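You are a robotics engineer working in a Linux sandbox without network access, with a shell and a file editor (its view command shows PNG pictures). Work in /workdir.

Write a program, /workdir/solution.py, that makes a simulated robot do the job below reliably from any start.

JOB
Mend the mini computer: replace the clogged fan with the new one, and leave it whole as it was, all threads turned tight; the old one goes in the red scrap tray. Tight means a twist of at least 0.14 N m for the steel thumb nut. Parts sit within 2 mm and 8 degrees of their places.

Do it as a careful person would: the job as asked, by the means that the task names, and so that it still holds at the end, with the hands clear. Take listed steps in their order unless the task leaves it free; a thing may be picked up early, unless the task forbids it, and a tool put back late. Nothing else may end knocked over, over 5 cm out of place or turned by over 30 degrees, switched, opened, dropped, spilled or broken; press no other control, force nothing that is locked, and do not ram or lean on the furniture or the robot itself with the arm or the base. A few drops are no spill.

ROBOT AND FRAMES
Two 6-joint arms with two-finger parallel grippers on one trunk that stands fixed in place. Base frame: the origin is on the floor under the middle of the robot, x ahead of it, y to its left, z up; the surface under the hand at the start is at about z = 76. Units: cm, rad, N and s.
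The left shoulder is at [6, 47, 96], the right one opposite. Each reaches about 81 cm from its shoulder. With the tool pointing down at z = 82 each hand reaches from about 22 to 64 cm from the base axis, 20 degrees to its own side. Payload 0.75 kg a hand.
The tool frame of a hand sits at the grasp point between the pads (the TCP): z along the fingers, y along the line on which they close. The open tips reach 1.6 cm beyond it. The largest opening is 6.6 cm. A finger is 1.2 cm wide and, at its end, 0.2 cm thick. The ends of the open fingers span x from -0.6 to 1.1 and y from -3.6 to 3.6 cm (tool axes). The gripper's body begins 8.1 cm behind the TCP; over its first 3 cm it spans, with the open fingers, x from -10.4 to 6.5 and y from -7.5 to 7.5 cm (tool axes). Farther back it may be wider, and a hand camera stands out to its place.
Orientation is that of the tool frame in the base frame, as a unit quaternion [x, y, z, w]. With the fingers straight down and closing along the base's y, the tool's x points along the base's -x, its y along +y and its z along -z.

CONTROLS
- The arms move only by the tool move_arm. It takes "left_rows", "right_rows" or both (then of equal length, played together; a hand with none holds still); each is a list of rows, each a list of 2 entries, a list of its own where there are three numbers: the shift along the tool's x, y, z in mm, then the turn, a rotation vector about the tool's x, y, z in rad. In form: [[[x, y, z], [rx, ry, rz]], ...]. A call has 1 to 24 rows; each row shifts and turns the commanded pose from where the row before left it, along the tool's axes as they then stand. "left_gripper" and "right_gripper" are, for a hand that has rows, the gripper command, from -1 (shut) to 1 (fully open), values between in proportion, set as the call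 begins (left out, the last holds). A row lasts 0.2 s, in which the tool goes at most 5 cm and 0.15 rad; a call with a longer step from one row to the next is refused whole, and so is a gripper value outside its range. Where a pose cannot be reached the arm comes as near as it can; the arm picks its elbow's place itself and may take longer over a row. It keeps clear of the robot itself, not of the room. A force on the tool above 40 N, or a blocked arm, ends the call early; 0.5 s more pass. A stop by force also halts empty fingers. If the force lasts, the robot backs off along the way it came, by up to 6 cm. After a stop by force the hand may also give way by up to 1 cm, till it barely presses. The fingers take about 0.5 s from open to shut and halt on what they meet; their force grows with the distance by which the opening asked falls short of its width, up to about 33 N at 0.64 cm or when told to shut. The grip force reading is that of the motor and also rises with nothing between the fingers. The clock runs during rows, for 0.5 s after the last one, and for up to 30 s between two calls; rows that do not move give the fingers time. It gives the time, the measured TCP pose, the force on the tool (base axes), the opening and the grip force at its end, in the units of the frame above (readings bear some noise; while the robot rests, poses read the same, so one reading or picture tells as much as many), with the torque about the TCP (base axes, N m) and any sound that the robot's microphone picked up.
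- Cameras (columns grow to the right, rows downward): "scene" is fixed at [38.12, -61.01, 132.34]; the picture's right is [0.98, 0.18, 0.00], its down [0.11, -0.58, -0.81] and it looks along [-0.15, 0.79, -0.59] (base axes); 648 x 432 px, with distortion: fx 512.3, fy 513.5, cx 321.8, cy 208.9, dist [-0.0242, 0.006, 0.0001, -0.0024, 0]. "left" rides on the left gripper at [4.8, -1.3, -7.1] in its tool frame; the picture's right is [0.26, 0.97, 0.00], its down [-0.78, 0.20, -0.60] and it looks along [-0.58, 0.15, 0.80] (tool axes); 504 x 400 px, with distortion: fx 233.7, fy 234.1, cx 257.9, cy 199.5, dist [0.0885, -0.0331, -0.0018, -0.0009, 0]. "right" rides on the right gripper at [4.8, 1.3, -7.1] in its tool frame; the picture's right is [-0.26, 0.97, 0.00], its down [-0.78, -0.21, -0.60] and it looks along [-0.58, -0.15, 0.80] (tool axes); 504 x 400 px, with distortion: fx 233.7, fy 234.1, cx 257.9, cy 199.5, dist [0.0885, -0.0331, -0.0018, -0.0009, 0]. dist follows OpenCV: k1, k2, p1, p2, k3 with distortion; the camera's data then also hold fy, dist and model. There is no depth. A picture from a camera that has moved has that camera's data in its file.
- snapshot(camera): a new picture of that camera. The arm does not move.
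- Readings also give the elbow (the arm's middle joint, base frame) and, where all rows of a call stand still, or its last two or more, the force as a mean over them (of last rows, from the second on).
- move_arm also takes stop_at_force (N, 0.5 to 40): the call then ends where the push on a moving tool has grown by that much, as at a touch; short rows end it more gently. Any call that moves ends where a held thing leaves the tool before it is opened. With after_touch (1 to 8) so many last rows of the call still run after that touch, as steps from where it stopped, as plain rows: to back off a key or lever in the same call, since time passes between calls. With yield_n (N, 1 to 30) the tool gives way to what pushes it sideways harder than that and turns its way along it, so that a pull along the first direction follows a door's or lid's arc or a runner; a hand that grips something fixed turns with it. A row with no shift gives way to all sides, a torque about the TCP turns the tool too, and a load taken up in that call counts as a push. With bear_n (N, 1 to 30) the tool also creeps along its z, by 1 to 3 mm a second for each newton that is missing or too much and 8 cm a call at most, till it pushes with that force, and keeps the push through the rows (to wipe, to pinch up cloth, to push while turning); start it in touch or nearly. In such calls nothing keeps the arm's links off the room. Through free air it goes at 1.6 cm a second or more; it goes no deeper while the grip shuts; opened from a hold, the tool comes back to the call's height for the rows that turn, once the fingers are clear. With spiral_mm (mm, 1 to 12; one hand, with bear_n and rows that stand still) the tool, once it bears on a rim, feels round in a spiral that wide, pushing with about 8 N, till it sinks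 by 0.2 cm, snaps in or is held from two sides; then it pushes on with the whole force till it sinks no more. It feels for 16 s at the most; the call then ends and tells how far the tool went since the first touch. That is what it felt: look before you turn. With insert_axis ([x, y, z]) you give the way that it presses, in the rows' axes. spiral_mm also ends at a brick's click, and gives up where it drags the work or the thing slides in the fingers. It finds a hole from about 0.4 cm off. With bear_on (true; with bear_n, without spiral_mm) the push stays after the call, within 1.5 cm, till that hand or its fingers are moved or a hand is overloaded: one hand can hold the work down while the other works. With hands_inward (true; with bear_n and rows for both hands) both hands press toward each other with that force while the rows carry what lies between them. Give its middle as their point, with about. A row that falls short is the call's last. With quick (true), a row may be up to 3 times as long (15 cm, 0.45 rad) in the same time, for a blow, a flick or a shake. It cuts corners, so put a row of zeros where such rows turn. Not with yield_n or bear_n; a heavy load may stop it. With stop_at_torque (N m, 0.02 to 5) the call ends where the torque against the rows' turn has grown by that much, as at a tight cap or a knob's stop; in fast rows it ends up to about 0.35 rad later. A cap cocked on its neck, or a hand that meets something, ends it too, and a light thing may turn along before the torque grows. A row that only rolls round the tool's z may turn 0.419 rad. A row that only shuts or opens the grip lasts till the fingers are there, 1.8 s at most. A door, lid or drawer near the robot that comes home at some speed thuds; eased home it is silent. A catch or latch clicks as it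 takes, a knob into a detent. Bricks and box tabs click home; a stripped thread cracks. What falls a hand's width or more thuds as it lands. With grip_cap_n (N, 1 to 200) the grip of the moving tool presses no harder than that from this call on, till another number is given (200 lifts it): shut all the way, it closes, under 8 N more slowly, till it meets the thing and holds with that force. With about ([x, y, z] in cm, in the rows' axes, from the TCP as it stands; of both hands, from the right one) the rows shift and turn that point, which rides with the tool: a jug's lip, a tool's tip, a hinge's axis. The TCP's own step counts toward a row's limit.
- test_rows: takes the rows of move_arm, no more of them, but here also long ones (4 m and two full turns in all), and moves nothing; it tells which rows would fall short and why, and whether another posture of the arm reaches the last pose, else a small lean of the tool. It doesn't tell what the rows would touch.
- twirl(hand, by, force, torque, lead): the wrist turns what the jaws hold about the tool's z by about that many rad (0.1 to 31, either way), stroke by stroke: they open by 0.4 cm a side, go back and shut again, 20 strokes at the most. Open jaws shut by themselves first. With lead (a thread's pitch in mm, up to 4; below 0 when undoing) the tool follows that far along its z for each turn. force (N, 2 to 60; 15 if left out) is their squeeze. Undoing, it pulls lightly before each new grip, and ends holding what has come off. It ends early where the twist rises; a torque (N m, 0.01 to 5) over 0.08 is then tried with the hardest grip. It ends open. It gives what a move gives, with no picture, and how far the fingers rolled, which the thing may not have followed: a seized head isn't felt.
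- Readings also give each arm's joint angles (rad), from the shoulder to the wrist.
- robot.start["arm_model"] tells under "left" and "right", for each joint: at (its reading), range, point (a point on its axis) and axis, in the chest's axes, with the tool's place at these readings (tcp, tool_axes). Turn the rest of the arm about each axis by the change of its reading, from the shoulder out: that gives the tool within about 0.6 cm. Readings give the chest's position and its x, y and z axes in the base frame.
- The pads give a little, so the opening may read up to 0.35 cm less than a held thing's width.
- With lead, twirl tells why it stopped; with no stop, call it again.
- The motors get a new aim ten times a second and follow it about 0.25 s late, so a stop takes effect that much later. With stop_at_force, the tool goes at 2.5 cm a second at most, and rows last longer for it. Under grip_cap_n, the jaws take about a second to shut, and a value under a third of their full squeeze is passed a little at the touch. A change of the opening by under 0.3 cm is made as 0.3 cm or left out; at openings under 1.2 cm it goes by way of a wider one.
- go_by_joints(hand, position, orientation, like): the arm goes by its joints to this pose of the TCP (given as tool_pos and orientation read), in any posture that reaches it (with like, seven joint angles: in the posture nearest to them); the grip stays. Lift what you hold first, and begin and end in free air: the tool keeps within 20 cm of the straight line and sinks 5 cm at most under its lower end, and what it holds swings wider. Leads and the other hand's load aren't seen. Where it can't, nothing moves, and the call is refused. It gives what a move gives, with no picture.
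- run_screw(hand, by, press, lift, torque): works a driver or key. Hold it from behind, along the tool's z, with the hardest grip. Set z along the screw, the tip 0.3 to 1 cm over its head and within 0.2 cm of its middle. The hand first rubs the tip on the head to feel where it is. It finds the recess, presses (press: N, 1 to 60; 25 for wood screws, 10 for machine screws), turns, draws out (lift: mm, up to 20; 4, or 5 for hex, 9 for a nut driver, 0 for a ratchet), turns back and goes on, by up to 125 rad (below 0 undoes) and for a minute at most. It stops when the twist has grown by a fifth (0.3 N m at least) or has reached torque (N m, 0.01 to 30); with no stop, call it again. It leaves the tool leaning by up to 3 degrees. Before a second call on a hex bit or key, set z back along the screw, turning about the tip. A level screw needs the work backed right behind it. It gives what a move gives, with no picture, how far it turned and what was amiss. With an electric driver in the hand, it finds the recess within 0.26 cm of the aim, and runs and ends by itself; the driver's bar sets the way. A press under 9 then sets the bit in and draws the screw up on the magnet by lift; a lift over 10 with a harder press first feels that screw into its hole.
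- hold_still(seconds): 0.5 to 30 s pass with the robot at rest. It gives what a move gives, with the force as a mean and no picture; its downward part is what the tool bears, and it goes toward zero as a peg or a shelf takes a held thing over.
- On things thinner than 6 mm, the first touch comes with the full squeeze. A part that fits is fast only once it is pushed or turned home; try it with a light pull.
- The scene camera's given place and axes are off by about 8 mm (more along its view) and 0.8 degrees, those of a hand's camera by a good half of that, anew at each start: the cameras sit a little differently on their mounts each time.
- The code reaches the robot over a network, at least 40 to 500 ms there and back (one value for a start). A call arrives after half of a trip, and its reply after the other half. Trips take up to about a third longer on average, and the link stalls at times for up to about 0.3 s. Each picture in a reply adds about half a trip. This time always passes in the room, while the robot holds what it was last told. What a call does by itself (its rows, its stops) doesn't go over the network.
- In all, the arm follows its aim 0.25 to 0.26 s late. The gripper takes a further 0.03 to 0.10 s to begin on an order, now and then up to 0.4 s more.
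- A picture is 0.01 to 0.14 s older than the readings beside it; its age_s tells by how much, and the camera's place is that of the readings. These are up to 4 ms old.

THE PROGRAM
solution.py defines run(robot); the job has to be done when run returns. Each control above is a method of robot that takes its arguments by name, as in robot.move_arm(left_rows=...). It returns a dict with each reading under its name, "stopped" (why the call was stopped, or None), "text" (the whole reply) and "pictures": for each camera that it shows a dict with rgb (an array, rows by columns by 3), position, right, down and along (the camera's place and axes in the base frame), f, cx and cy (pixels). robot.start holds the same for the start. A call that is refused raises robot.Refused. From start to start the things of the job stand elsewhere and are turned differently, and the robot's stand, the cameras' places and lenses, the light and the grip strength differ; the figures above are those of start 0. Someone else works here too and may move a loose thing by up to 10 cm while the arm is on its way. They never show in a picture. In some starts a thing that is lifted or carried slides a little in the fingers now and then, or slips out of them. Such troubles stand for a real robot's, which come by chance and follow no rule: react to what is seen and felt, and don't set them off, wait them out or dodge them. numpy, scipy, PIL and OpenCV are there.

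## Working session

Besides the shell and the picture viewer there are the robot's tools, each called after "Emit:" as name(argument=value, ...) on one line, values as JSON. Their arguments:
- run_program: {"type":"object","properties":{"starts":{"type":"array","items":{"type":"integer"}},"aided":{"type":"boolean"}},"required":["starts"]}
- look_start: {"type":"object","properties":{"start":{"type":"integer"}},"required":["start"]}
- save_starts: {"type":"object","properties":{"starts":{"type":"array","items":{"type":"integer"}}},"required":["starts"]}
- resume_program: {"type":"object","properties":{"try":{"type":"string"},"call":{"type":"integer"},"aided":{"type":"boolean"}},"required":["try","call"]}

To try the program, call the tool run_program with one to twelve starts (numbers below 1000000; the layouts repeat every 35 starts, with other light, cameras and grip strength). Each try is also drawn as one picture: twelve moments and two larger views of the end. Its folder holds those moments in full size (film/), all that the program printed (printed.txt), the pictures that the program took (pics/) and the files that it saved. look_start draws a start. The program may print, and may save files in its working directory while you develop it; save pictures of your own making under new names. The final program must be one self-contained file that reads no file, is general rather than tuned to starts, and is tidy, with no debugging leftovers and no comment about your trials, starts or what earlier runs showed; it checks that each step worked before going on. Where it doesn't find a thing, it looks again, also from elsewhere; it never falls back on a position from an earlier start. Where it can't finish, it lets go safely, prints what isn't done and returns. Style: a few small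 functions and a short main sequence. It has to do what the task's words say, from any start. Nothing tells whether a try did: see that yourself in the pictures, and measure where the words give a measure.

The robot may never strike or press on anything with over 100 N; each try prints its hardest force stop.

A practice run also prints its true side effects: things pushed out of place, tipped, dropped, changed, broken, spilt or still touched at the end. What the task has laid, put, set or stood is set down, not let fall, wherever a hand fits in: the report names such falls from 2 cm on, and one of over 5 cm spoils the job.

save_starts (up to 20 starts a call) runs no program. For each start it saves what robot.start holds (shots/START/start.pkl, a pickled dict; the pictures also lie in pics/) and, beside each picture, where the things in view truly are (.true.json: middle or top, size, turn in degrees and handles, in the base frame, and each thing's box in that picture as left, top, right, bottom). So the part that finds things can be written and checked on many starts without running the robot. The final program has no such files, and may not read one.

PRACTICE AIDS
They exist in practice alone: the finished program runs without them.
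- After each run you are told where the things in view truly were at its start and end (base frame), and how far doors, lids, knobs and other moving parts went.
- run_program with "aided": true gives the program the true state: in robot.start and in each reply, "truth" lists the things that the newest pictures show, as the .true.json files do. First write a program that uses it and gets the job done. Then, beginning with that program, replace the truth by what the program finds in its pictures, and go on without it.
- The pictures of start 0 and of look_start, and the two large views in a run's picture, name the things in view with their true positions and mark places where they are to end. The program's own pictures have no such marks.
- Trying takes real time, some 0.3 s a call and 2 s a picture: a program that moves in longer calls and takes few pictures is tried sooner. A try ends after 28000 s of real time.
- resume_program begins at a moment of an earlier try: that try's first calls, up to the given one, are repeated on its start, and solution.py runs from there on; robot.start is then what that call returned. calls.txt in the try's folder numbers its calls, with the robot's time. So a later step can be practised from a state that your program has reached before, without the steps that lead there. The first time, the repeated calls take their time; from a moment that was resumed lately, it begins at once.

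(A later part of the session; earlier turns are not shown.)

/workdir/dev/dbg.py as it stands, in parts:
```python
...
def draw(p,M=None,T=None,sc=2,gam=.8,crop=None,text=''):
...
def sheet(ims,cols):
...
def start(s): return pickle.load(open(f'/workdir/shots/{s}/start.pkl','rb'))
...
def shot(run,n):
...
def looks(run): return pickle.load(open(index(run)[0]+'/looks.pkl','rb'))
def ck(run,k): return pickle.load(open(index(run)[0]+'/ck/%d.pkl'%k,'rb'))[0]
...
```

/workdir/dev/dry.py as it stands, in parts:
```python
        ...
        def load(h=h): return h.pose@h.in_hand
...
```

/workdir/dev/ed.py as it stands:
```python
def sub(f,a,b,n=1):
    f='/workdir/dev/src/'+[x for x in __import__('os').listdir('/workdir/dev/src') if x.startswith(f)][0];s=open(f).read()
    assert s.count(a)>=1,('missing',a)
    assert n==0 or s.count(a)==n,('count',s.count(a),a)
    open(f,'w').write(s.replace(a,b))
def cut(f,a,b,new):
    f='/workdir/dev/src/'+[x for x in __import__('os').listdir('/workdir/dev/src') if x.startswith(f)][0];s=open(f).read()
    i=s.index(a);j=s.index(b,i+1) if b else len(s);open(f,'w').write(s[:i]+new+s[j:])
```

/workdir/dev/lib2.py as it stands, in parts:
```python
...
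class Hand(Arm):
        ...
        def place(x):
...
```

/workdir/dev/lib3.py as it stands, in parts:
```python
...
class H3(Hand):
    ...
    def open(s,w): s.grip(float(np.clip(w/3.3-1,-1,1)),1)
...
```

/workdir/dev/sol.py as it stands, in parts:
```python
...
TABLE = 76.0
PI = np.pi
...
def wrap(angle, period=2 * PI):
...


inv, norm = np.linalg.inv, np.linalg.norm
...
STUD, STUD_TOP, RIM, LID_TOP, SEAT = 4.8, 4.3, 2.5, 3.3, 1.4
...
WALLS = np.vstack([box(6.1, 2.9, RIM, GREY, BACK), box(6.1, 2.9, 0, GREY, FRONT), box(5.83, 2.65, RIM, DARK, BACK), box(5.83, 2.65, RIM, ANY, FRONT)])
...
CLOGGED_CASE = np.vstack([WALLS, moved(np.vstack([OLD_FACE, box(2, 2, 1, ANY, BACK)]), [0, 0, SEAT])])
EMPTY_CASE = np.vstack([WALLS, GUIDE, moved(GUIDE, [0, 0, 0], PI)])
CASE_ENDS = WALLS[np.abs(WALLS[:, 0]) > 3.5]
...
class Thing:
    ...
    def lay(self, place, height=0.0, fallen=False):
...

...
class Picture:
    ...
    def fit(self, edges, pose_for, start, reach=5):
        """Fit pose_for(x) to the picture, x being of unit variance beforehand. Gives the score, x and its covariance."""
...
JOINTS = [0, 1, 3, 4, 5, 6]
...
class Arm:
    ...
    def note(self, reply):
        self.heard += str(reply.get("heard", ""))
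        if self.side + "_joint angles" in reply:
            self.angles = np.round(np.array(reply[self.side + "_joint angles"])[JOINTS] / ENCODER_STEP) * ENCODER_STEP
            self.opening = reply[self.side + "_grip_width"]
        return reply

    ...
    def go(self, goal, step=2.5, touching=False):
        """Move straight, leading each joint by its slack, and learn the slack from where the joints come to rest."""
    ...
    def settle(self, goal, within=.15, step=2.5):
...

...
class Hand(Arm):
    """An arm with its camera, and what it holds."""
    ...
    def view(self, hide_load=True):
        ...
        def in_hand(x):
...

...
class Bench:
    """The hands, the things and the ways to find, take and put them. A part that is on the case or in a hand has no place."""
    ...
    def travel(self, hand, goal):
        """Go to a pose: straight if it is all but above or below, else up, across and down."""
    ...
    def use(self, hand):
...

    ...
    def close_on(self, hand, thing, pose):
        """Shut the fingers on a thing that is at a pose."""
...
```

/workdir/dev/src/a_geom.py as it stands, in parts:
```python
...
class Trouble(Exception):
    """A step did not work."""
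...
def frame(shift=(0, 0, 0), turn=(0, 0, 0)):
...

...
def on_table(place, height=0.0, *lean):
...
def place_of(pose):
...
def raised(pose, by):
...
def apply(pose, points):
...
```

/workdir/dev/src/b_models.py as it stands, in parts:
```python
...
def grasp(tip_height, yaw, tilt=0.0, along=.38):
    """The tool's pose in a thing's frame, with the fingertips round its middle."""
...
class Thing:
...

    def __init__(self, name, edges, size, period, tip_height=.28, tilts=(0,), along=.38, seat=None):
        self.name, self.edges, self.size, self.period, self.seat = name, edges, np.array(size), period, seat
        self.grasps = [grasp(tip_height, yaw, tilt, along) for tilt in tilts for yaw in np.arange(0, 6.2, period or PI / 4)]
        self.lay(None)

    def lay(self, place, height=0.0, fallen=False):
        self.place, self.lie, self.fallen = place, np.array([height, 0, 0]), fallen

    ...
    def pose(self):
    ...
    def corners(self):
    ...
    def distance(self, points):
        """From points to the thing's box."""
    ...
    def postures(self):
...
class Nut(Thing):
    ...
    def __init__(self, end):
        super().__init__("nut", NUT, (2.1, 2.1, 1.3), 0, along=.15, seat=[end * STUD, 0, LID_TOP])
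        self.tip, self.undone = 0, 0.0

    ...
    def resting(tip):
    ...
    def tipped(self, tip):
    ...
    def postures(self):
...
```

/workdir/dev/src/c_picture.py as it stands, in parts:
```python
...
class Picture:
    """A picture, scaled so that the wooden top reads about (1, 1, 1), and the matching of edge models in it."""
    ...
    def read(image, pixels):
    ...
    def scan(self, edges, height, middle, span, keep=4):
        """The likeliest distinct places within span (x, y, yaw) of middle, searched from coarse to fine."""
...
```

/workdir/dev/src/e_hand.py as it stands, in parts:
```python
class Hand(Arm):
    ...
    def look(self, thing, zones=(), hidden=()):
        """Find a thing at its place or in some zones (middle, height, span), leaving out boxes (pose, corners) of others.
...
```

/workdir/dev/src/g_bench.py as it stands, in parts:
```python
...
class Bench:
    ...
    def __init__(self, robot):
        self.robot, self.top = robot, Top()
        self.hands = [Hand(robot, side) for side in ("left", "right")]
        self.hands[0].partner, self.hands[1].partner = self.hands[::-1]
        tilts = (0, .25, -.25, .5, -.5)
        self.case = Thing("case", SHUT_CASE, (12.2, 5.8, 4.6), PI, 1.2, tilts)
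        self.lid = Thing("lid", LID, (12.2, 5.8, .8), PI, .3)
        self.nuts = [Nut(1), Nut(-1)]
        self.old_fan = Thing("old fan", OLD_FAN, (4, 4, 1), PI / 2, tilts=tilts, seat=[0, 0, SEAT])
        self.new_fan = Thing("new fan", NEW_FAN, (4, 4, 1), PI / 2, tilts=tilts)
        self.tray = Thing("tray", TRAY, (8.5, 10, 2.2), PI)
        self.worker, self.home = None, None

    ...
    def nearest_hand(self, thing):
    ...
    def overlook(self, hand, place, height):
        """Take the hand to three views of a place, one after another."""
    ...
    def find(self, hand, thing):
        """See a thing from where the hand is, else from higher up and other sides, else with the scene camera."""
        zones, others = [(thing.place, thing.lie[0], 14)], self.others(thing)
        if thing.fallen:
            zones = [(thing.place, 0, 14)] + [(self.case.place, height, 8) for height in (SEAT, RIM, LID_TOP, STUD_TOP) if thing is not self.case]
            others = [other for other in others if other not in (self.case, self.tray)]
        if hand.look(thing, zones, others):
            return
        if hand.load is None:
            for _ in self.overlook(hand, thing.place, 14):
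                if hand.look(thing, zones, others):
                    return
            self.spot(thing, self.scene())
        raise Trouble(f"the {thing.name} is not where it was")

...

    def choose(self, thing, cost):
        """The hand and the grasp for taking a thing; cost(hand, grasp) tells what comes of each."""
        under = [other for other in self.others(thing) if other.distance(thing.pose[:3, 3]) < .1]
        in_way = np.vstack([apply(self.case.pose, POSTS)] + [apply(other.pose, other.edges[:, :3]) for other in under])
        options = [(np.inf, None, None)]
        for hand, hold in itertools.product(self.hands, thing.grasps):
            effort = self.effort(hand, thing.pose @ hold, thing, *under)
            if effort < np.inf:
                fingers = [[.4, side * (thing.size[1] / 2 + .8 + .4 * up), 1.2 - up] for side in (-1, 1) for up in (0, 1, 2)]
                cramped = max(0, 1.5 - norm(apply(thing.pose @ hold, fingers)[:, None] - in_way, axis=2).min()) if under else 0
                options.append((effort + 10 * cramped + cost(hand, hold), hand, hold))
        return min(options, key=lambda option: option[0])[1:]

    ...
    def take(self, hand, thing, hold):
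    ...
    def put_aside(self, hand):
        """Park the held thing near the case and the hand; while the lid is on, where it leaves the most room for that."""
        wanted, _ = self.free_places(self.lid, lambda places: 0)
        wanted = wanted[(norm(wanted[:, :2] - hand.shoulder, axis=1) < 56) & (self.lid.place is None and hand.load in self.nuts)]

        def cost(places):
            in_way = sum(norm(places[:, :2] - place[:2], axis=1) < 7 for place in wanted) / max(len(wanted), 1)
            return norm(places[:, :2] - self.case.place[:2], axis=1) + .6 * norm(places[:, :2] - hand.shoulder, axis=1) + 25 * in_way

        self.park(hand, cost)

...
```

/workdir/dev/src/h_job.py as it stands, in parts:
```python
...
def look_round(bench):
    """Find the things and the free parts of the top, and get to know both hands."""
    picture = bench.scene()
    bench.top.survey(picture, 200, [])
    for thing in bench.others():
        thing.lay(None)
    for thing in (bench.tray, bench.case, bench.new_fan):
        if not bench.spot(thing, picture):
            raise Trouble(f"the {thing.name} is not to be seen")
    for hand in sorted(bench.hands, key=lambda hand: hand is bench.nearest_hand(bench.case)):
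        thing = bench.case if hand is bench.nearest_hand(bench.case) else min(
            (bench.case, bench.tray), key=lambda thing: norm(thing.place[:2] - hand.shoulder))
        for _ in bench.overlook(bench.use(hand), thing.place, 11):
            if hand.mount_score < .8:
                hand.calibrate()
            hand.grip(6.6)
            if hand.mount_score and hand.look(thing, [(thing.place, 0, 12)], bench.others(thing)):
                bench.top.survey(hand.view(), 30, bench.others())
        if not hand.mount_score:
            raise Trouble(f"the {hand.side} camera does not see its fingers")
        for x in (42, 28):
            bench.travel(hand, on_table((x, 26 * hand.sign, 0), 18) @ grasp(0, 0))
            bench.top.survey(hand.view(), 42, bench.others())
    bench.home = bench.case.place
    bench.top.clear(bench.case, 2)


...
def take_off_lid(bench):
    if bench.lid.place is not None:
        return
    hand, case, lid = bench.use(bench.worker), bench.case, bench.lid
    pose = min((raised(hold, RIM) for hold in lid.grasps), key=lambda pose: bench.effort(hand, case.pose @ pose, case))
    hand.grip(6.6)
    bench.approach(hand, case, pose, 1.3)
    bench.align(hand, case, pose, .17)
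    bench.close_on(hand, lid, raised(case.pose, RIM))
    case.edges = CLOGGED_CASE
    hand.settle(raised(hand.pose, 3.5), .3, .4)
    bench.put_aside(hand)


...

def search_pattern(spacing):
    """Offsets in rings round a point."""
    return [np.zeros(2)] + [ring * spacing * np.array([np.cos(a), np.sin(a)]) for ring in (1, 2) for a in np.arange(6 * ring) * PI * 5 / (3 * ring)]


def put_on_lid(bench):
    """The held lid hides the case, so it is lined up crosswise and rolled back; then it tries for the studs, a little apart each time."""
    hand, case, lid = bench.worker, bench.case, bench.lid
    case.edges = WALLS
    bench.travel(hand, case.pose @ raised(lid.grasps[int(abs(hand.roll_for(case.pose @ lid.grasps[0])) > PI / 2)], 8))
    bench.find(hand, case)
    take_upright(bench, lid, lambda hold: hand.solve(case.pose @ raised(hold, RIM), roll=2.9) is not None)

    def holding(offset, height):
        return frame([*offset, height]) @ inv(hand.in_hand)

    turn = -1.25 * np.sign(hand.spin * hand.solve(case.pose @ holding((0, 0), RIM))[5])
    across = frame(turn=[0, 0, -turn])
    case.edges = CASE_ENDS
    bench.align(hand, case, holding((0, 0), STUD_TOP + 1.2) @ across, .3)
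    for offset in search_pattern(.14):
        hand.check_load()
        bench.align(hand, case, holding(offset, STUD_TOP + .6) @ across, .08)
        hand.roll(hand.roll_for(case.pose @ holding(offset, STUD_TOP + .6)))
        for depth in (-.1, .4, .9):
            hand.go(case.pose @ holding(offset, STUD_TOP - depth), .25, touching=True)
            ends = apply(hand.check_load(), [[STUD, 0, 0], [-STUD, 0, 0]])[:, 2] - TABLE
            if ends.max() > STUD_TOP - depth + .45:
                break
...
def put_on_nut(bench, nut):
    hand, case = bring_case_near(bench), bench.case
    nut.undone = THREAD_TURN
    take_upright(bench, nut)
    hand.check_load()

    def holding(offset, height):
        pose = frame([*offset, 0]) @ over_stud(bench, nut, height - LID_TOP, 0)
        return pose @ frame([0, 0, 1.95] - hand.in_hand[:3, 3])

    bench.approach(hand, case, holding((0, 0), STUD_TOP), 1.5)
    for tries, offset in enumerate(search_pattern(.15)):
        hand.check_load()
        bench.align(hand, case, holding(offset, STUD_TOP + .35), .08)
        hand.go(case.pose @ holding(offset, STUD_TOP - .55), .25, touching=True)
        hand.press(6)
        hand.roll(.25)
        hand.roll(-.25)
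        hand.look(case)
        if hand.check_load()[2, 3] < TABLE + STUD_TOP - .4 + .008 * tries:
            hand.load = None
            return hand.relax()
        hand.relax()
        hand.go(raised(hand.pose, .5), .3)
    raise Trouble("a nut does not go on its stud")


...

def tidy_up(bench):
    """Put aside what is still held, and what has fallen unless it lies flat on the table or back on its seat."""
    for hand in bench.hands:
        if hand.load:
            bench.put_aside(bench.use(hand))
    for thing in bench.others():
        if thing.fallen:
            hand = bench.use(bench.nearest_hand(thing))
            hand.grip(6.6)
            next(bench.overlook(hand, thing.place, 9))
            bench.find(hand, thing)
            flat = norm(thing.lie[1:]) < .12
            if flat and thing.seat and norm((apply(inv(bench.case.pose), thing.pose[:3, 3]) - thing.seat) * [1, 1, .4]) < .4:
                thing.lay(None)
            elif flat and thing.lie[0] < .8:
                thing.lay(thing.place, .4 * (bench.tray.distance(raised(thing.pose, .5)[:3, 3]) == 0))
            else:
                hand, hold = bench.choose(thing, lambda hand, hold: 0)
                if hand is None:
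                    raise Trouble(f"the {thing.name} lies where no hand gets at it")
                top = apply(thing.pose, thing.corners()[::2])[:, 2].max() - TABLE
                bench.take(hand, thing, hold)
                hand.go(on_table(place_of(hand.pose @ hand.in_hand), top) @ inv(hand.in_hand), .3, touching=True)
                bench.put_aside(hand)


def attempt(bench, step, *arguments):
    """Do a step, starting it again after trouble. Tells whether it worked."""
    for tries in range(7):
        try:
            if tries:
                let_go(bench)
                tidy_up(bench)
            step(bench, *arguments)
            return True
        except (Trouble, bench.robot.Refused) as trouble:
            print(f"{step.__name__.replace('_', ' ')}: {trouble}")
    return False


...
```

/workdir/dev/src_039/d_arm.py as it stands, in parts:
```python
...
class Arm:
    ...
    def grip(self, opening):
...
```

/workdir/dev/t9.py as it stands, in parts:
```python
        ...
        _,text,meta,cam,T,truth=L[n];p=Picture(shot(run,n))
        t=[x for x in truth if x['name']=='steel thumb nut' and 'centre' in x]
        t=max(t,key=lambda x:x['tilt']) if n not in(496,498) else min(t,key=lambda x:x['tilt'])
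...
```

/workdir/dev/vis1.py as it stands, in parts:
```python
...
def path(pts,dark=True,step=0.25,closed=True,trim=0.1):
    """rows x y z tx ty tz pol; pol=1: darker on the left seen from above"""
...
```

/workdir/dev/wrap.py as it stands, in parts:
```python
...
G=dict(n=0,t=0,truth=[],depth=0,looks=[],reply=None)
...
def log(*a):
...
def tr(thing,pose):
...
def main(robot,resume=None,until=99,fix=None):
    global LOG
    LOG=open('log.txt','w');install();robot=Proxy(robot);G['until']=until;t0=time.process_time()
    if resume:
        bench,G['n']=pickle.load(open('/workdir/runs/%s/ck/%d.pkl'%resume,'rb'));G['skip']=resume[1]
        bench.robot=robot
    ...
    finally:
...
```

```bash
cd /workdir/dev; python - <<'E'
import glob,re
for run in sorted(glob.glob('/workdir/runs/03[4-9]_start*')):
    try: L=open(run+'/log.txt').read()
    except Exception: continue
    m=re.search(r'STEP 6 put_on_lid(.*?)(=== STEP 7|$)',L,re.S)
    if not m: continue
    s=m.group(1)
    p=re.findall(r'put_on_nut.*?turn_nut',L,re.S)
    print(run[-11:],'lid tries',(s.count(' roll ')+1)//2,'nut tries',[x.count(' roll ')//2 for x in p],'fan tries',L.count('press left 18')+L.count('press right 18'))
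E
awk '$1>=505 && $1<=560' ../runs/039_start7/log.txt | grep -v "press\|grip" | cut -c1-150 | sed 's/look left//; s/load left//; s/True//'
```

```text
038_start11 lid tries 2 nut tries [0, 0] fan tries 1
038_start13 lid tries 2 nut tries [0, 0] fan tries 5
038_start14 lid tries 2 nut tries [0] fan tries 1
038_start17 lid tries 1 nut tries [0, 0] fan tries 1
/038_start3 lid tries 1 nut tries [0, 0] fan tries 2
/038_start7 lid tries 1 nut tries [0, 0] fan tries 1
/039_start1 lid tries 9 nut tries [1, 1] fan tries 3
039_start12 lid tries 2 nut tries [1, 1] fan tries 2
039_start14 lid tries 1 nut tries [1, 1] fan tries 2
039_start21 lid tries 1 nut tries [1, 3] fan tries 2
039_start22 lid tries 1 nut tries [1, 1] fan tries 1
039_start23 lid tries 1 nut tries [1, 2] fan tries 2
039_start25 lid tries 1 nut tries [2, 1] fan tries 5
039_start28 lid tries 0 nut tries [] fan tries 6
/039_start6 lid tries 1 nut tries [1, 1] fan tries 2
/039_start7 lid tries 9 nut tries [1, 4] fan tries 3
/039_start8 lid tries 1 nut tries [1, 2] fan tries 2
 510  862.0  case  s 0.82 n 58 [40.29  7.76 -1.44]  err [-0.41 -0.14  0.  ] -0.4 tilt 0 tool [0.28 0.29 7.08]
 512  864.0  case  s 0.85 n 52 [40.34  7.76 -1.44]  err [-0.36 -0.14  0.  ] -0.4 tilt 0 tool [ 0.36 -0.01  6.93]
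 513  864.0  lid s 0.74 n 210 [ 0.48 -0.    1.66] at [39.91  7.48 81.27] tilt 0.5 err [-0.29 -0.12  0.07] -0.7 tilt 1
 515  866.3  case  s 0.81 n 50 [40.3   7.75 -1.44]  err [-0.4  -0.15  0.  ] -0.5 tilt 0 tool [ 0.27 -0.07  6.5 ]
 517  868.4  case  s 0.79 n 49 [40.27  7.75 -1.44]  err [-0.43 -0.15  0.  ] -0.5 tilt 0 tool [ 0.33 -0.09  6.41]
 519  870.5  case  s 0.83 n 52 [40.31  7.7  -1.44]  err [-0.39 -0.2   0.  ] -0.5 tilt 0 tool [0.25 0.02 6.39]
 521  872.6  case  s 0.83 n 51 [40.31  7.69 -1.44]  err [-0.39 -0.21  0.  ] -0.4 tilt 0 tool [ 0.41 -0.03  6.52]
 522  874.8 roll left -1.25 False tw 0.010 F -1.3 q6 -0.60 z 82.56
 524  876.7  lid s 0.78 n 210 [0.52 0.   1.63] at [40.24  7.78 80.36] tilt 0.2 err [-0.36 -0.12  0.06] -0.5 tilt 1
 526  878.7  lid s 0.79 n 210 [0.52 0.   1.63] at [40.61  7.5  80.37] tilt 0.9 err [-0.19 -0.1   0.07] -1.4 tilt 0
 529  883.3 roll left 1.25 False tw -0.030 F -2.2 q6 0.64 z 82.25
 530  883.3  lid s 0.75 n 210 [ 0.48 -0.    1.66] at [40.18  7.22 80.59] tilt 0.9 err [-0.22 -0.18  0.09] -1.0 tilt 1
 532  885.1  case  s 0.86 n 53 [40.34  7.67 -1.44]  err [-0.36 -0.23  0.  ] -0.4 tilt 0 tool [0.52 0.07 6.49]
 534  887.1  case  s 0.85 n 53 [40.34  7.71 -1.44]  err [-0.36 -0.19  0.  ] -0.4 tilt 0 tool [0.47 0.03 6.48]
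 536  889.2  case  s 0.86 n 53 [40.36  7.68 -1.44]  err [-0.34 -0.22  0.  ] -0.4 tilt 0 tool [0.49 0.08 6.6 ]
 538  891.2  case  s 0.83 n 52 [40.41  7.69 -1.44]  err [-0.29 -0.21  0.  ] -0.3 tilt 0 tool [0.64 0.08 6.39]
 540  893.3  case  s 0.83 n 52 [40.37  7.69 -1.44]  err [-0.33 -0.21  0.  ] -0.4 tilt 0 tool [0.51 0.01 6.34]
 541  895.7 roll left -1.25 False tw 0.040 F -1.6 q6 -0.59 z 82.34
 543  897.5  lid s 0.79 n 210 [0.52 0.   1.63] at [40.41  7.66 80.49] tilt 0.2 err [-0.29 -0.14  0.09] -1.4 tilt 1
 545  899.7  lid s 0.80 n 210 [0.52 0.   1.63] at [40.44  7.53 80.29] tilt 0.4 err [-0.36 -0.07  0.09] -1.4 tilt 1
 547  902.0  lid s 0.79 n 210 [0.52 0.   1.63] at [40.66  7.36 80.21] tilt 1.1 err [-0.24 -0.14  0.01] -0.4 tilt 0
 551  908.3 roll left 1.25 False tw -0.010 F -3.4 q6 0.64 z 82.67
 552  908.3  lid s 0.74 n 210 [ 0.48 -0.    1.66] at [40.33  6.91 81.  ] tilt 1.3 err [-0.27 -0.19  0.1 ] -1.1 tilt 1
 554  910.0  case  s 0.80 n 50 [40.34  7.66 -1.44]  err [-0.36 -0.14  0.  ] -1.2 tilt 0 tool [ 0.33 -0.05  6.31]
 556  912.1  case  s 0.79 n 49 [40.44  7.65 -1.44]  err [-0.26 -0.15  0.  ] -1.3 tilt 0 tool [ 0.45 -0.23  6.5 ]
 558  914.2  case  s 0.84 n 51 [40.41  7.65 -1.44]  err [-0.29 -0.15  0.  ] -1.3 tilt 0 tool [ 0.53 -0.04  6.68]
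 560  916.2  case  s 0.85 n 52 [40.41  7.65 -1.44]  err [-0.29 -0.15  0.  ] -1.3 tilt 0 tool [ 0.48 -0.08  6.5 ]
```

```bash
cd /workdir/dev; python - <<'E'
from ed import *
# things
cut('b','    def __init__(self, name, edges','    def lay(','''    def __init__(self, name, edges, size, period, tip_height=.16, tilts=(0,), along=.38, seat=None):
        self.name, self.edges, self.size, self.period, self.seat, self.tip = name, edges, np.array(size), period, seat, 0
        yaws, length = np.arange(0, 6.2, period or PI / 4), (size[0] - size[1]) / 2
        self.grasps = [grasp(tip_height, yaw, tilt, along) for tilt in tilts for yaw in yaws]
        self.spare_grasps = [frame([end * length, 0, 0]) @ grasp(tip_height, yaw, tilt, along)
                             for end in (0, 1, -1) for tilt in (0, .3, -.3) for yaw in yaws]
        self.lay(None)

''')
sub('b','self.tip, self.undone = 0, 0.0','self.undone = 0.0')
sub('g','(12.2, 5.8, .8), PI, .3)','(12.2, 5.8, .8), PI)')
cut('g','        zones, others = [(thing.place','        if hand.load is None:','''        zones, others = [(thing.place, thing.lie[0], 14)], self.others(thing)
        if thing.fallen:
            zones = [(thing.place, 0, 16)] + [(self.case.place, height, 7) for height in (SEAT, RIM, LID_TOP) if thing is not self.case]
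            others = [other for other in others if other not in (self.case, self.tray)]
        hidden = [(other.pose, other.corners()) for other in others]
        hidden += [(self.case.pose @ frame(nut.seat), nut.corners()) for nut in self.nuts if thing in self.nuts and nut.place is None]
        if hand.look(thing, zones, hidden):
            return
''')
sub('g','if hand.look(thing, zones, others):','if hand.look(thing, zones, hidden):')
sub('h','[(thing.place, 0, 12)], bench.others(thing))','[(thing.place, 0, 12)], [(other.pose, other.corners()) for other in bench.others(thing)])')
sub('g','''    def choose(self, thing, cost):''','''    def choose(self, thing, cost, holds=None):''')
sub('g','itertools.product(self.hands, thing.grasps):','itertools.product(self.hands, holds or thing.grasps):')
sub('g','''            return norm(places[:, :2] - self.case.place[:2], axis=1) + .6 * norm(places[:, :2] - hand.shoulder, axis=1) + 25 * in_way''',
'''            far, near_edge = np.maximum([norm(places[:, :2] - hand.shoulder, axis=1) - 52, 36 - places[:, 0]], 0)
            return norm(places[:, :2] - self.case.place[:2], axis=1) + 1.5 * far + .6 * near_edge + 40 * in_way ** 3''')
sub('g','''"""Park the held thing near the case and the hand; while the lid is on, where it leaves the most room for that."""''','''"""Park the held thing near the case, in easy reach, away from the front edge, and so that room is left for the lid."""''')
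sub('h','''    pose = min((raised(hold, RIM) for hold in lid.grasps)''','''    pose = min((raised(hold, RIM + .12) for hold in lid.grasps)''')
cut('h','def search_pattern','def put_on_lid','''def search_pattern(width, count=20):
    """Offsets that spiral out from a point."""
    return [width * np.sqrt(i / count) * np.array([np.cos(2.4 * i), np.sin(2.4 * i), 0]) for i in range(count)]


''')
sub('h','search_pattern(.14)','search_pattern(.26)')
sub('h','search_pattern(.15)','search_pattern(.3)')
s=open('src/h_job.py').read()
s=s.replace('''    def holding(offset, height):
        return frame([*offset, height]) @ inv(hand.in_hand)''','''    def holding(offset, height):
        return raised(frame(offset), height) @ inv(hand.in_hand)''').replace('holding((0, 0),','holding((0, 0, 0),').replace('frame([*offset, 0]) @ over_stud','frame(offset) @ over_stud')
open('src/h_job.py','w').write(s)
cut('h','def tidy_up','def attempt','''def right_nut(bench, nut):
    """Take a tipped nut with the hand aslant, and set it down with the hand tilted the other way."""
    holds = [grasp(.45 if nut.period else .15, yaw, tilt) for yaw, tilt in ((0, .62), (PI, -.8))]
    for _ in range(8):
        hand, hold = bench.choose(nut, lambda hand, hold: norm(nut.place[:2] - hand.shoulder) / 10, holds)
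        if hand or nut.period:
            break
        nut.place[2] += PI / 4
    if hand is None:
        return False
    nut.fallen = False
    bench.take(hand, nut, hold)
    tip = max(nut.tip - 1.32, 0)
    hand.in_hand = hand.in_hand @ nut.resting(nut.tip) @ inv(nut.resting(tip))
    nut.tipped(tip)
    bench.put_aside(hand)
    nut.fallen = True
    return True


def recover(bench, thing):
    """Find a thing that has fallen. Unless it lies flat on the table or back on its seat, put it so."""
    hand = bench.use(bench.nearest_hand(thing))
    hand.grip(6.6)
    for height in (9, 5):
        thing.fallen = True
        next(bench.overlook(hand, thing.place, height + thing.lie[0]))
        bench.find(hand, thing)
    flat = norm(thing.lie[1:]) < .12 and not thing.tip
    if flat and thing.seat and norm((apply(inv(bench.case.pose), thing.pose[:3, 3]) - thing.seat) * [1, 1, .4]) < .4:
        thing.lay(None)
    elif flat and thing.lie[0] < .8:
        thing.lay(thing.place, .4 * (bench.tray.distance(raised(thing.pose, .5)[:3, 3]) == 0))
    elif not (thing.tip and right_nut(bench, thing)):
        hand, hold = bench.choose(thing, lambda hand, hold: .5 * abs(hold[0, 3]), thing.spare_grasps)
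        if hand is None:
            raise Trouble(f"the {thing.name} lies where no hand gets at it")
        top = apply(thing.pose, thing.corners()[::2])[:, 2].max() - TABLE
        bench.take(hand, thing, hold)
        hand.go(on_table(place_of(hand.pose @ hand.in_hand), top) @ inv(hand.in_hand), .3, touching=True)
        bench.put_aside(hand)


def tidy_up(bench):
    """Put aside what is still held, and see to what has fallen."""
    for hand in bench.hands:
        if hand.load:
            bench.put_aside(bench.use(hand))
    for _ in range(6):
        astray = [thing for thing in bench.others() if thing.fallen or thing.tip]
        if not astray:
            return
        recover(bench, astray[0])
    raise Trouble(f"the {astray[0].name} does not come to lie right")


''')
E
python build.py; cat > t11.py <<'E'
from dbg import *
import time
def replay(run,n):
    pass
ims=[]
for run,ns in (('039_start25',(275,695,697,701,496,498,502)),('038_start14',(607,))):
    L={l[0]:l for l in looks(run)}
    b=ck(run,3)
    for n in ns:
        _,text,meta,cam,T,truth=L[n];p=Picture(shot(run,n));p.camera=cam;p.hidden[300:]=1
        t=[x for x in truth if x['name']=='steel thumb nut' and 'centre' in x]
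        t=max(t,key=lambda x:x['tilt']) if n not in(496,498,502) else min(t,key=lambda x:x['tilt'])
        nut=Nut(1);nut.lay(np.array([*t['centre'][:2],0]),fallen=True);res=[]
        for v in nut.postures()+[nut]:
            best=(0,)
            for pl in p.scan(v.edges,0,nut.place,(3,3,v.period/2)):
                f=lambda x:inv(cam)@on_table(pl)@frame(*np.split(np.array([.5,.5,.3,.05,.05,.1])*x,2))
                s,x,_=p.fit(v.edges,f,np.zeros(6),4);best=max(best,(s-.004*x@x,f(x)),key=lambda a:a[0])
            res.append(best)
        print(n,t['tilt'],np.array([r[0] for r in res]))
        k=int(np.argmax([r[0] for r in res[:4]]));ims.append(draw(p,nut.postures()[k].edges,res[k][1],3,crop=50,text='%d %d'%(n,k)))
sheet(ims,4)
E
python t11.py
```

```text
275 180 [0.46 0.38 0.82 0.69 0.57]
695 180 [0.58 0.55 0.37 0.68 0.57]
697 180 [0.46 0.33 0.88 0.54 0.54]
701 180 [0.52 0.34 0.83 0.43 0.6 ]
496 0 [0.82 0.6  0.52 0.46 0.76]
498 0 [0.7  0.61 0.84 0.39 0.71]
502 0 [0.72 0.74 0.86 0.41 0.77]
607 90 [0.28 0.42 0.39 0.25 0.34]
```

View /workdir/dev/o.png

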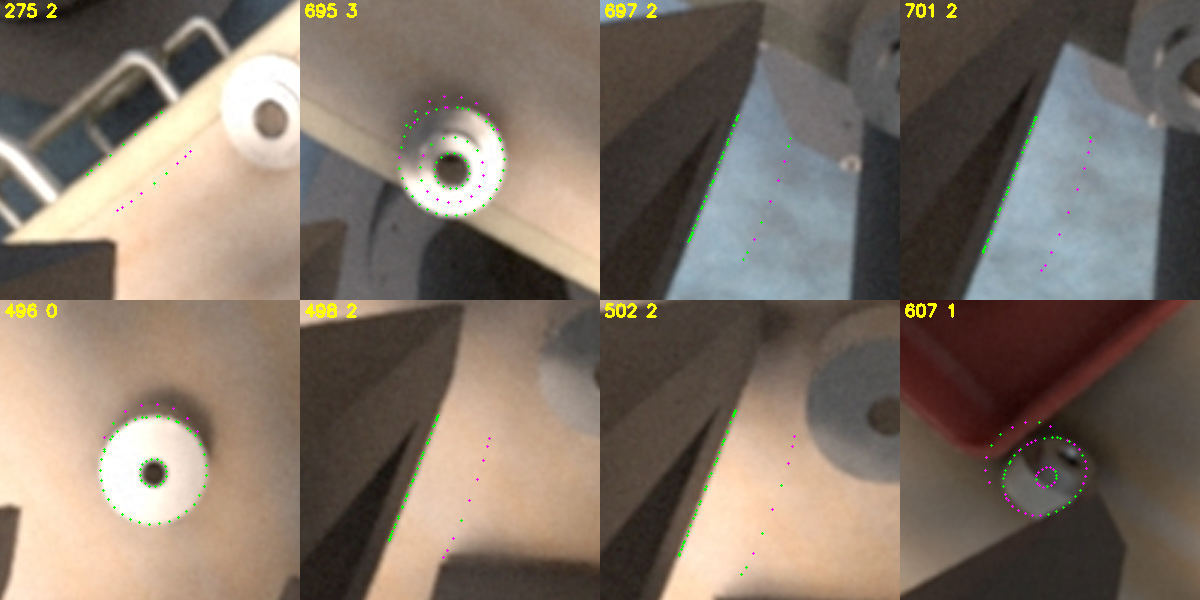

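```bash
cd /workdir/dev; cat >> wrap.py <<'E'
def renew(bench):
    """Give a bench of an older checkpoint the present models."""
    new=object.__new__(sol.Bench);BENCH_INIT(new,bench.robot)
    edges={len(getattr(sol,k)):getattr(sol,k) for k in 'SHUT_CASE WALLS CLOGGED_CASE EMPTY_CASE CASE_ENDS'.split()}
    for k in 'case lid old_fan new_fan tray'.split():
        a,b=getattr(bench,k),getattr(new,k);b.place,b.lie,b.fallen=a.place,a.lie,a.fallen
        if k=='case': b.edges=edges[len(a.edges)]
        setattr(bench,k,b)
    for a,b in zip(bench.nuts,new.nuts): b.place,b.lie,b.fallen,b.undone=a.place,a.lie,a.fallen,(bench.undone[a] if hasattr(bench,'undone') else a.undone)
    bench.nuts=new.nuts
BENCH_INIT=sol.Bench.__init__
E
cat > exp.py <<'E'
import wrap,sol,pickle,glob
from sol import *
from wrap import G,log
def which(robot,runs,step):
    """The checkpoint whose arm state is that of robot.start."""
    def d(r):
        b,_=pickle.load(open('/workdir/runs/%s/ck/%d.pkl'%(r,step),'rb'))
        return sum(norm(h.angles-np.array(robot.start[h.side+'_joint angles'])[JOINTS]) for h in b.hands)
    return min(runs,key=d)
def marks(run):
    return {int(a):int(b) for a,b in (x.split(':') for x in open('/workdir/runs/%s/printed.txt'%run).read().split('cpu')[-1].split()[1:])}
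def truth_nut(hand,nut):
    hand.view();t=wrap.tr(nut,nut.pose);return t
def tip_more(bench,nut,to):
    hand=bench.worker
    holds=[grasp(.45,yaw,tilt) for yaw,tilt in ((0,-.7),(PI,.6))]
    for _ in range(8):
        nut.fallen=True;h,hold=bench.choose(nut,lambda h,hold:norm(nut.place[:2]-h.shoulder)/10,holds);nut.fallen=False
        if h or nut.period:break
        nut.place[2]+=PI/4
    h.grip(3.6);bench.use(h)
    if nut.tip: 
        bench.travel(h,raised(nut.pose@hold,3));h.settle(raised(nut.pose@hold,1));h.settle(nut.pose@hold,.1,.5);bench.close_on(h,nut,nut.pose)
    else: bench.take(h,nut,hold)
    h.in_hand=h.in_hand@nut.resting(nut.tip)@inv(nut.resting(to));nut.tipped(to)
    keep=Hand.check_load;Hand.check_load=lambda h:None;look=Hand.look;Hand.look=lambda *a:True
    bench.put_aside(h);Hand.check_load=keep;Hand.look=look
    return h
def photos(bench,hand,nut,tag):
    hand.grip(6.6)
    for height in (10,5):
        for _ in bench.overlook(hand,nut.place,height):
            p=hand.view();t=wrap.tr(nut,nut.pose)
            G.setdefault('photos',[]).append((tag,p,t,nut.place.copy(),G['truth']));log('photo',tag,t)
    pickle.dump(G['photos'],open('photos.pkl','wb'))
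def collect(bench):
    wrap.renew(bench);a,b=bench.nuts
    h=tip_more(bench,a,1.32);a.tipped(PI/2);photos(bench,h,a,'side')
    h=tip_more(bench,b,.85);photos(bench,h,b,'lean')
    h=tip_more(bench,a,PI/2+1.3);a.tipped(PI);photos(bench,h,a,'down')
    raise SystemExit
E
cat > ../solution.py <<'E'
import sys
sys.path.insert(0,'/workdir/dev')
import wrap,exp,sol
def run(robot):
    r=exp.which(robot,['039_start22','039_start6','039_start12','039_start14'],3)
    sol.take_off_lid=exp.collect
    wrap.main(robot,resume=(r,3))
E
python -c "
import exp
for r in ['039_start22','039_start6','039_start12','039_start14']: print(r,exp.marks(r))"
```

```text
039_start22 {0: 0, 1: 55, 2: 161, 3: 271, 4: 293, 5: 345, 6: 382, 7: 416, 8: 531, 9: 644, 10: 668}
039_start6 {0: 0, 1: 51, 2: 183, 3: 296, 4: 319, 5: 392, 6: 457, 7: 496, 8: 640, 9: 757, 10: 779}
039_start12 {0: 0, 1: 50, 2: 183, 3: 293, 4: 319, 5: 394, 6: 431, 7: 484, 8: 617, 9: 732, 10: 752}
039_start14 {0: 0, 1: 47, 2: 199, 3: 325, 4: 352, 5: 437, 6: 482, 7: 524, 8: 662, 9: 776, 10: 804}
```

Emit:
resume_program(try="039_start22", call=271, aided=true)

```text
start 22: the program ran to its end; ended at 467 s after 0 calls; force stops 0; side effects: none; picture: runs/042_start22/film.png
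truly, at the start (base frame, cm): mini computer case middle [34.2, 7.7, 78.1], turned -93.0 degrees; vented lid middle [34.2, 7.7, 78.9], turned -93.0 degrees; new fan middle [46.0, 8.0, 76.5], turned 74.0 degrees; steel thumb nut middle [34.5, 12.5, 80.0], turned -93.0 degrees; steel thumb nut middle [34.0, 2.9, 80.0], turned -93.0 degrees; red scrap tray top [37.4, -7.1, 76.4], turned -91.0 degrees; red scrap tray middle [37.4, -7.1, 77.1], turned -91.0 degrees; empty white reel middle [48.5, -4.5, 77.2], turned -70.0 degrees; soldering iron middle [61.1, 39.4, 79.9], turned -90.0 degrees; mug middle [58.0, -12.0, 80.7], turned -120.0 degrees; kitchen scale tare button middle [57.4, 2.5, 77.9], slid to -0.0 (shut 0.0, open 0.2); soldering iron rest middle [61.0, 41.0, 78.3], turned -90.0 degrees; lid middle [72.0, -13.0, 97.0], turned -70.0 degrees
truly, at the end (base frame, cm): mini computer case middle [35.4, 9.3, 78.1], turned -65.0 degrees; vented lid middle [35.4, 9.2, 79.0], turned -65.0 degrees; new fan middle [46.0, 8.0, 76.5], turned 74.0 degrees; steel thumb nut middle [28.5, 18.8, 76.6], turned 37.0 degrees; steel thumb nut middle [28.3, 7.8, 76.6], turned -170.0 degrees; clogged fan middle [35.4, 9.3, 77.9], turned -65.0 degrees; red scrap tray top [37.4, -7.1, 76.4], turned -91.0 degrees; red scrap tray middle [37.4, -7.1, 77.1], turned -91.0 degrees; empty white reel middle [48.5, -4.5, 77.2], turned -70.0 degrees; top desk drawer middle [43.5, 3.1, 61.8], slid to 0.0 (shut 0.0, open 36.0); kitchen scale tare button middle [57.4, 2.5, 77.9], slid to -0.0 (shut 0.0, open 0.2); mug middle [58.0, -12.0, 80.7], turned -120.0 degrees; kitchen scale middle [66.0, 8.0, 76.9], turned -90.0 degrees; middle desk drawer middle [43.5, 3.1, 40.3], slid to 0.0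 (shut 0.0, open 36.0)
truly, parts that move: kitchen scale tare button slides from 0 (shut) to 2 (open) mm: -0 at the start, -0 to -0 on the way, -0 at the end; top desk drawer slides from 0 (shut) to 360 (open) mm: 0 at the start, 0 to 0 on the way, 0 at the end; soldering switch slides from 0 (shut) to 12 (open) mm: 0 at the start, 0 to 0 on the way, 0 at the end; spray head slides from 0 (shut) to 5 (open) mm: -0 at the start, -0 to -0 on the way, -0 at the end; middle desk drawer slides from 0 (shut) to 360 (open) mm: 0 at the start, 0 to 0 on the way, 0 at the end
Traceback (most recent call last):
  File "/workdir/dev/sol.py", line 1352, in run
    while steps and attempt(bench, *steps[0]):
                    ~~~~~~~^^^^^^^^^^^^^^^^^^
  File "/workdir/dev/wrap.py", line 111, in attempt
    return f(bench,step,*a)
  File "/workdir/dev/sol.py", line 1335, in attempt
    step(bench, *arguments)
    ~~~~^^^^^^^^^^^^^^^^^^^
  File "/workdir/dev/exp.py", line 37, in collect
    wrap.renew(bench);a,b=bench.nuts
    ^^^^^^^^^^
AttributeError: 'function' object has no attribute 'renew'
calls 271 t 0 cpu 0 3:271
```

Emit:
resume_program(try="039_start6", call=296, aided=true)

```text
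start 6: the program ran to its end; ended at 518 s after 0 calls; force stops 0; side effects: none; picture: runs/043_start6/film.png
truly, at the start (base frame, cm): mini computer case middle [46.0, 2.4, 78.1], turned -107.0 degrees; vented lid middle [46.0, 2.4, 78.9], turned -107.0 degrees; new fan middle [37.5, -8.3, 76.5], turned 103.0 degrees; steel thumb nut middle [47.4, 7.0, 80.0], turned -107.0 degrees; steel thumb nut middle [44.6, -2.2, 80.0], turned -107.0 degrees; clogged fan middle [46.0, 2.4, 77.9], turned -107.0 degrees; red scrap tray top [36.1, -20.5, 76.4], turned 12.0 degrees; red scrap tray middle [36.1, -20.5, 77.1], turned 12.0 degrees; empty white reel middle [48.5, -24.5, 77.2], turned -70.0 degrees; soldering iron middle [61.1, 19.4, 79.9], turned -90.0 degrees; soldering iron rest middle [61.0, 21.0, 78.3], turned -90.0 degrees; green practice board middle [54.5, 31.5, 77.4], turned -90.0 degrees; kitchen scale tare button middle [57.4, -17.5, 77.9], slid to -0.0 (shut 0.0, open 0.2); steel board holder middle [54.5, 31.5, 76.7], turned -90.0 degrees; mug middle [58.0, -32.0, 80.7], turned -120.0 degrees
truly, at the end (base frame, cm): mini computer case middle [44.8, 8.6, 78.1], turned -132.0 degrees; vented lid middle [44.8, 8.6, 79.0], turned -131.0 degrees; new fan middle [37.5, -8.3, 76.5], turned 103.0 degrees; steel thumb nut middle [39.3, 14.5, 76.6], turned 12.0 degrees; steel thumb nut middle [34.3, 10.3, 76.6], turned -137.0 degrees; clogged fan middle [44.8, 8.6, 77.9], turned -132.0 degrees; red scrap tray top [36.1, -20.5, 76.4], turned 12.0 degrees; red scrap tray middle [36.1, -20.5, 77.1], turned 12.0 degrees; soldering iron rest middle [61.0, 21.0, 78.3], turned -90.0 degrees; steel board holder middle [54.5, 31.5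, 76.7], turned -90.0 degrees; empty white reel middle [48.5, -24.5, 77.2], turned -70.0 degrees; top desk drawer middle [43.5, -16.9, 61.8], slid to 0.0 (shut 0.0, open 36.0); mug middle [58.0, -32.0, 80.7], turned -120.0 degrees; soldering iron lead middle [72.3, 6.6, 76.6]; kitchen scale middle [66.0, -12.0, 76.9], turned -90.0 degrees
truly, parts that move: kitchen scale tare button slides from 0 (shut) to 2 (open) mm: -0 at the start, -0 to -0 on the way, -0 at the end; top desk drawer slides from 0 (shut) to 360 (open) mm: 0 at the start, 0 to 0 on the way, 0 at the end; spray head slides from 0 (shut) to 5 (open) mm: -0 at the start, -0 to -0 on the way, -0 at the end; soldering switch slides from 0 (shut) to 12 (open) mm: 0 at the start, 0 to 0 on the way, 0 at the end
Traceback (most recent call last):
  File "/workdir/dev/sol.py", line 1352, in run
    while steps and attempt(bench, *steps[0]):
                    ~~~~~~~^^^^^^^^^^^^^^^^^^
  File "/workdir/dev/wrap.py", line 111, in attempt
    return f(bench,step,*a)
  File "/workdir/dev/sol.py", line 1335, in attempt
    step(bench, *arguments)
    ~~~~^^^^^^^^^^^^^^^^^^^
  File "/workdir/dev/exp.py", line 37, in collect
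    wrap.renew(bench);a,b=bench.nuts
    ^^^^^^^^^^
AttributeError: 'function' object has no attribute 'renew'
calls 296 t 0 cpu 0 3:296
```

```bash
cd /workdir/dev; sed -i 's/^import wrap,sol,pickle,glob/import wrap as W,sol,pickle,glob/; s/wrap\.tr/W.tr/g; s/wrap\.renew/W.renew/' exp.py
```

```text
(no output)
```

Emit:
resume_program(try="039_start22", call=271, aided=true)

```text
start 22: the program ran to its end; ended at 1021 s after 216 calls; force stops 0; side effects: none; picture: runs/044_start22/film.png
truly, at the start (base frame, cm): mini computer case middle [34.2, 7.7, 78.1], turned -93.0 degrees; vented lid middle [34.2, 7.7, 78.9], turned -93.0 degrees; new fan middle [46.0, 8.0, 76.5], turned 74.0 degrees; steel thumb nut middle [34.5, 12.5, 80.0], turned -93.0 degrees; steel thumb nut middle [34.0, 2.9, 80.0], turned -93.0 degrees; red scrap tray top [37.4, -7.1, 76.4], turned -91.0 degrees; red scrap tray middle [37.4, -7.1, 77.1], turned -91.0 degrees; empty white reel middle [48.5, -4.5, 77.2], turned -70.0 degrees; soldering iron middle [61.1, 39.4, 79.9], turned -90.0 degrees; mug middle [58.0, -12.0, 80.7], turned -120.0 degrees; kitchen scale tare button middle [57.4, 2.5, 77.9], slid to -0.0 (shut 0.0, open 0.2); soldering iron rest middle [61.0, 41.0, 78.3], turned -90.0 degrees; lid middle [72.0, -13.0, 97.0], turned -70.0 degrees
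truly, at the end (base frame, cm): mini computer case middle [35.4, 9.3, 78.1], turned -65.0 degrees; vented lid middle [35.4, 9.2, 79.0], turned -65.0 degrees; new fan middle [46.0, 8.0, 76.5], turned 74.0 degrees; steel thumb nut middle [47.8, 17.1, 77.0], turned -75.0 degrees; steel thumb nut middle [36.8, 21.7, 76.9], turned -22.0 degrees; clogged fan middle [35.4, 9.3, 77.9], turned -65.0 degrees; red scrap tray top [37.4, -7.1, 76.4], turned -91.0 degrees; red scrap tray middle [37.4, -7.1, 77.1], turned -91.0 degrees; soldering iron middle [61.1, 39.4, 79.9], turned -90.0 degrees; soldering iron rest middle [61.0, 41.0, 78.3], turned -90.0 degrees; empty white reel middle [48.5, -4.5, 77.2], turned -70.0 degrees; mug middle [58.0, -12.0, 80.7], turned -120.0 degrees
truly, parts that move: kitchen scale tare button slides from 0 (shut) to 2 (open) mm: -0 at the start, -0 to -0 on the way, -0 at the end; top desk drawer slides from 0 (shut) to 360 (open) mm: 0 at the start, 0 to 0 on the way, 0 at the end; middle desk drawer slides from 0 (shut) to 360 (open) mm: 0 at the start, 0 to 0 on the way, 0 at the end
375 collect: the fingers missed the nut
392 collect: a pose is out of reach
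407 collect: a pose is out of reach
433 collect: a pose is out of reach
453 collect: the nut is out of sight
468 collect: the nut is out of sight
483 collect: the nut is out of sight
483 Not done: collect, scrap old fan, fit new fan, put on lid, screw on nut, screw on nut, put case back
calls 487 t 1020.6 cpu 182 3:271 4:483 5:486
```

```bash
cd /workdir/dev; grep -v "rest\|press\|grip left 6" ../runs/044_start22/log.txt | cut -c1-165 | sed "s/{'name': 'steel thumb nut', //; s/'size': \[2.1, 2.1, 1.3\], //" | head -75
```

```text
 271    0.0 === STEP 3 collect
 272  467.8 grip left 3.6 3.6
 272  467.8 take  left nut [-0.74  0.    2.24]
 273  468.7   grip left 3.6 3.6
 273  468.7   approach  left nut [-0.74  0.    2.24] 0.88
 275  473.2     find  left nut
 276  473.2       look left nut True s 0.71 n 57 [28.17 18.52 -3.14]  err [-0.33 -0.28  0.  ] -0.0 tilt 0 tool [-0.29 -0.29  6.96]
 278  476.4     look left nut True s 0.57 n 56 [28.46 18.83 -3.14]  err [-0.04  0.03  0.  ] -0.0 tilt 0 tool [-0.32  0.3   2.95]
 280  478.5     look left nut True s 0.63 n 56 [28.51 18.88 -3.14]  err [0.01 0.08 0.  ] -0.0 tilt 0 tool [-0.65  0.17  3.17]
 282  480.7   look left nut True s 0.56 n 56 [28.53 18.92 -3.14]  err [0.03 0.12 0.  ] -0.0 tilt 0 tool [-0.75  0.02  2.26]
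 283  482.6   grip left 0 1.87
 283  482.6 park  left 
 287  493.1   set_down  left [42.   17.    3.14]
 289  497.5     release  left 3.8
 291  499.7       grip left 2.9 2.84
 297  510.7 photo side 'centre': [42.2, 16.2, 77.0], 'yaw': 86.0, 'tilt': 90, 'foot_top_z': [75.7, 78.3]}
 299  515.7 photo side 'centre': [42.2, 16.2, 77.0], 'yaw': 86.0, 'tilt': 90, 'foot_top_z': [75.7, 78.3]}
 302  524.8 photo side 'centre': [42.2, 16.2, 77.0], 'yaw': 86.0, 'tilt': 90, 'foot_top_z': [75.7, 78.3]}
 305  531.4 photo side 'centre': [42.2, 16.2, 77.0], 'yaw': 86.0, 'tilt': 90, 'foot_top_z': [75.7, 78.3]}
 309  540.0 photo side 'centre': [42.2, 16.2, 77.0], 'yaw': 86.0, 'tilt': 90, 'foot_top_z': [75.7, 78.3]}
 314  552.5 photo side 'centre': [42.2, 16.2, 77.0], 'yaw': 86.0, 'tilt': 90, 'foot_top_z': [75.7, 78.3]}
 315  553.9 grip left 3.6 3.56
 315  553.9 take  left nut [-0.74  0.    2.24]
 316  554.7   grip left 3.6 3.56
 316  554.7   approach  left nut [-0.74  0.    2.24] 0.88
 319  565.6     find  left nut
 320  565.6       look left nut True s 0.64 n 57 [27.52  8.01  1.05]  err [-0.78  0.21 -0.  ] 0.0 tilt 0 tool [-0.74 -0.68  7.45]
 322  569.1     look left nut True s 0.60 n 56 [27.66  7.74  1.05]  err [-0.64 -0.06 -0.  ] 0.0 tilt 0 tool [-0.57  0.08  3.35]
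 324  571.0     look left nut True s 0.57 n 56 [27.7   7.71  1.05]  err [-0.6  -0.09  0.  ] 0.0 tilt 0 tool [-0.82  0.06  3.11]
 326  573.2   look left nut True s 0.63 n 56 [27.7   7.49  1.05]  err [-0.6  -0.31 -0.  ] 0.0 tilt 0 tool [-0.52  0.1   2.22]
 328  575.1   look left nut True s 0.64 n 56 [27.79  7.68  1.05]  err [-0.51 -0.12  0.  ] 0.0 tilt 0 tool [-0.99 -0.08  2.31]
 330  577.1   look left nut True s 0.65 n 56 [27.76  7.56  1.05]  err [-0.54 -0.24  0.  ] 0.0 tilt 0 tool [-0.67  0.07  1.92]
 332  579.2   look left nut True s 0.65 n 56 [27.73  7.51  1.05]  err [-0.57 -0.29  0.  ] 0.0 tilt 0 tool [-0.73 -0.05  2.16]
 333  580.8   grip left 0 1.87
 333  580.8 park  left 
 340  598.0   set_down  left [36.   22.    3.67]
 342  602.5     release  left 3.8
 344  604.6       grip left 2.9 2.88
 349  613.6 photo lean 'centre': [36.8, 21.7, 76.9], 'yaw': -22.0, 'tilt': 44, 'foot_top_z': [75.5, 78.3]}
 351  618.5 photo lean 'centre': [36.8, 21.7, 76.9], 'yaw': -22.0, 'tilt': 44, 'foot_top_z': [75.5, 78.3]}
 354  627.6 photo lean 'centre': [36.8, 21.7, 76.9], 'yaw': -22.0, 'tilt': 44, 'foot_top_z': [75.5, 78.3]}
 357  634.3 photo lean 'centre': [36.8, 21.7, 76.9], 'yaw': -22.0, 'tilt': 44, 'foot_top_z': [75.5, 78.3]}
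 361  642.4 photo lean 'centre': [36.8, 21.7, 76.9], 'yaw': -22.0, 'tilt': 44, 'foot_top_z': [75.5, 78.3]}
 366  654.7 photo lean 'centre': [36.8, 21.7, 76.9], 'yaw': -22.0, 'tilt': 44, 'foot_top_z': [75.5, 78.3]}
 367  656.1 grip left 3.6 3.6
 375  669.6 grip left 0 0.0
 375  669.6 PRINT collect: the fingers missed the nut
 375  669.6 let_go 
 377  671.8   grip left 1.0 1.01
 378  674.5 tidy_up 
 380  681.1   find  left nut
 381  681.1     look left nut True s 0.77 n 66 [34.35  9.67  5.07] [0.02 0.01 0.16] err [ -2.45 -12.03   0.52] -47.2 tilt 44 tool [-7.98  8.56  9.1 ]
 383  693.2   find  left nut
 384  693.2     look left nut True s 0.96 n 20 [37.    5.96  5.12] [-0.    0.04  0.02] err [-10.8  -11.14   0.4 ] 8.3 tilt 90 tool [-6.86 -1.09  6.88]
 384  693.2   take  right nut [ 0.88 -0.    2.2 ]
 387  707.6     grip right 3.6 3.6
 387  707.6     approach  right nut [ 0.88 -0.    2.2 ] 0.82
 388  712.7       find  right nut
 389  712.7         look right nut True s 0.69 n 32 [48.7  19.55  6.14]  err [0.9  2.45 0.4 ] 66.8 tilt 90 tool [ -9.7  -16.09   6.3 ]
 392  718.7 PRINT collect: a pose is out of reach
 392  718.7 let_go 
 394  720.9   grip right 4.6 4.61
 395  723.5 tidy_up 
 398  732.8   find  left nut
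 399  732.8     look left nut True s 0.71 n 38 [56.12  8.04  6.15] [-0.   -0.02 -0.  ] err [ 8.32 -9.06  0.4 ] 67.3 tilt 90 tool [-11.53  11.66  10.41]
 401  744.2   find  left nut
 402  744.2     look left nut True s 0.97 n 42 [56.35  8.07  6.16] [ 0.06 -0.03 -0.17] err [ 8.55 -9.03  0.46] 67.8 tilt 90 tool [-11.96   7.26   8.83]
 402  744.2   take  left nut [0.   0.33 1.88]
 403  755.1     grip left 3.6 3.6
 403  755.1     approach  left nut [0.   0.33 1.88] 1.55
 406  761.3       find  left nut
 407  761.3         look left nut True s 0.57 n 20 [57.06  3.43  4.6 ] [-0.   -0.02 -0.03] err [  9.26 -13.67   0.4 ] -21.2 tilt 90 tool [-4.8  -1.56  7.71]
 407  761.3 PRINT collect: a pose is out of reach
 407  761.3 let_go 
 409  773.6   grip left 4.6 4.61
```

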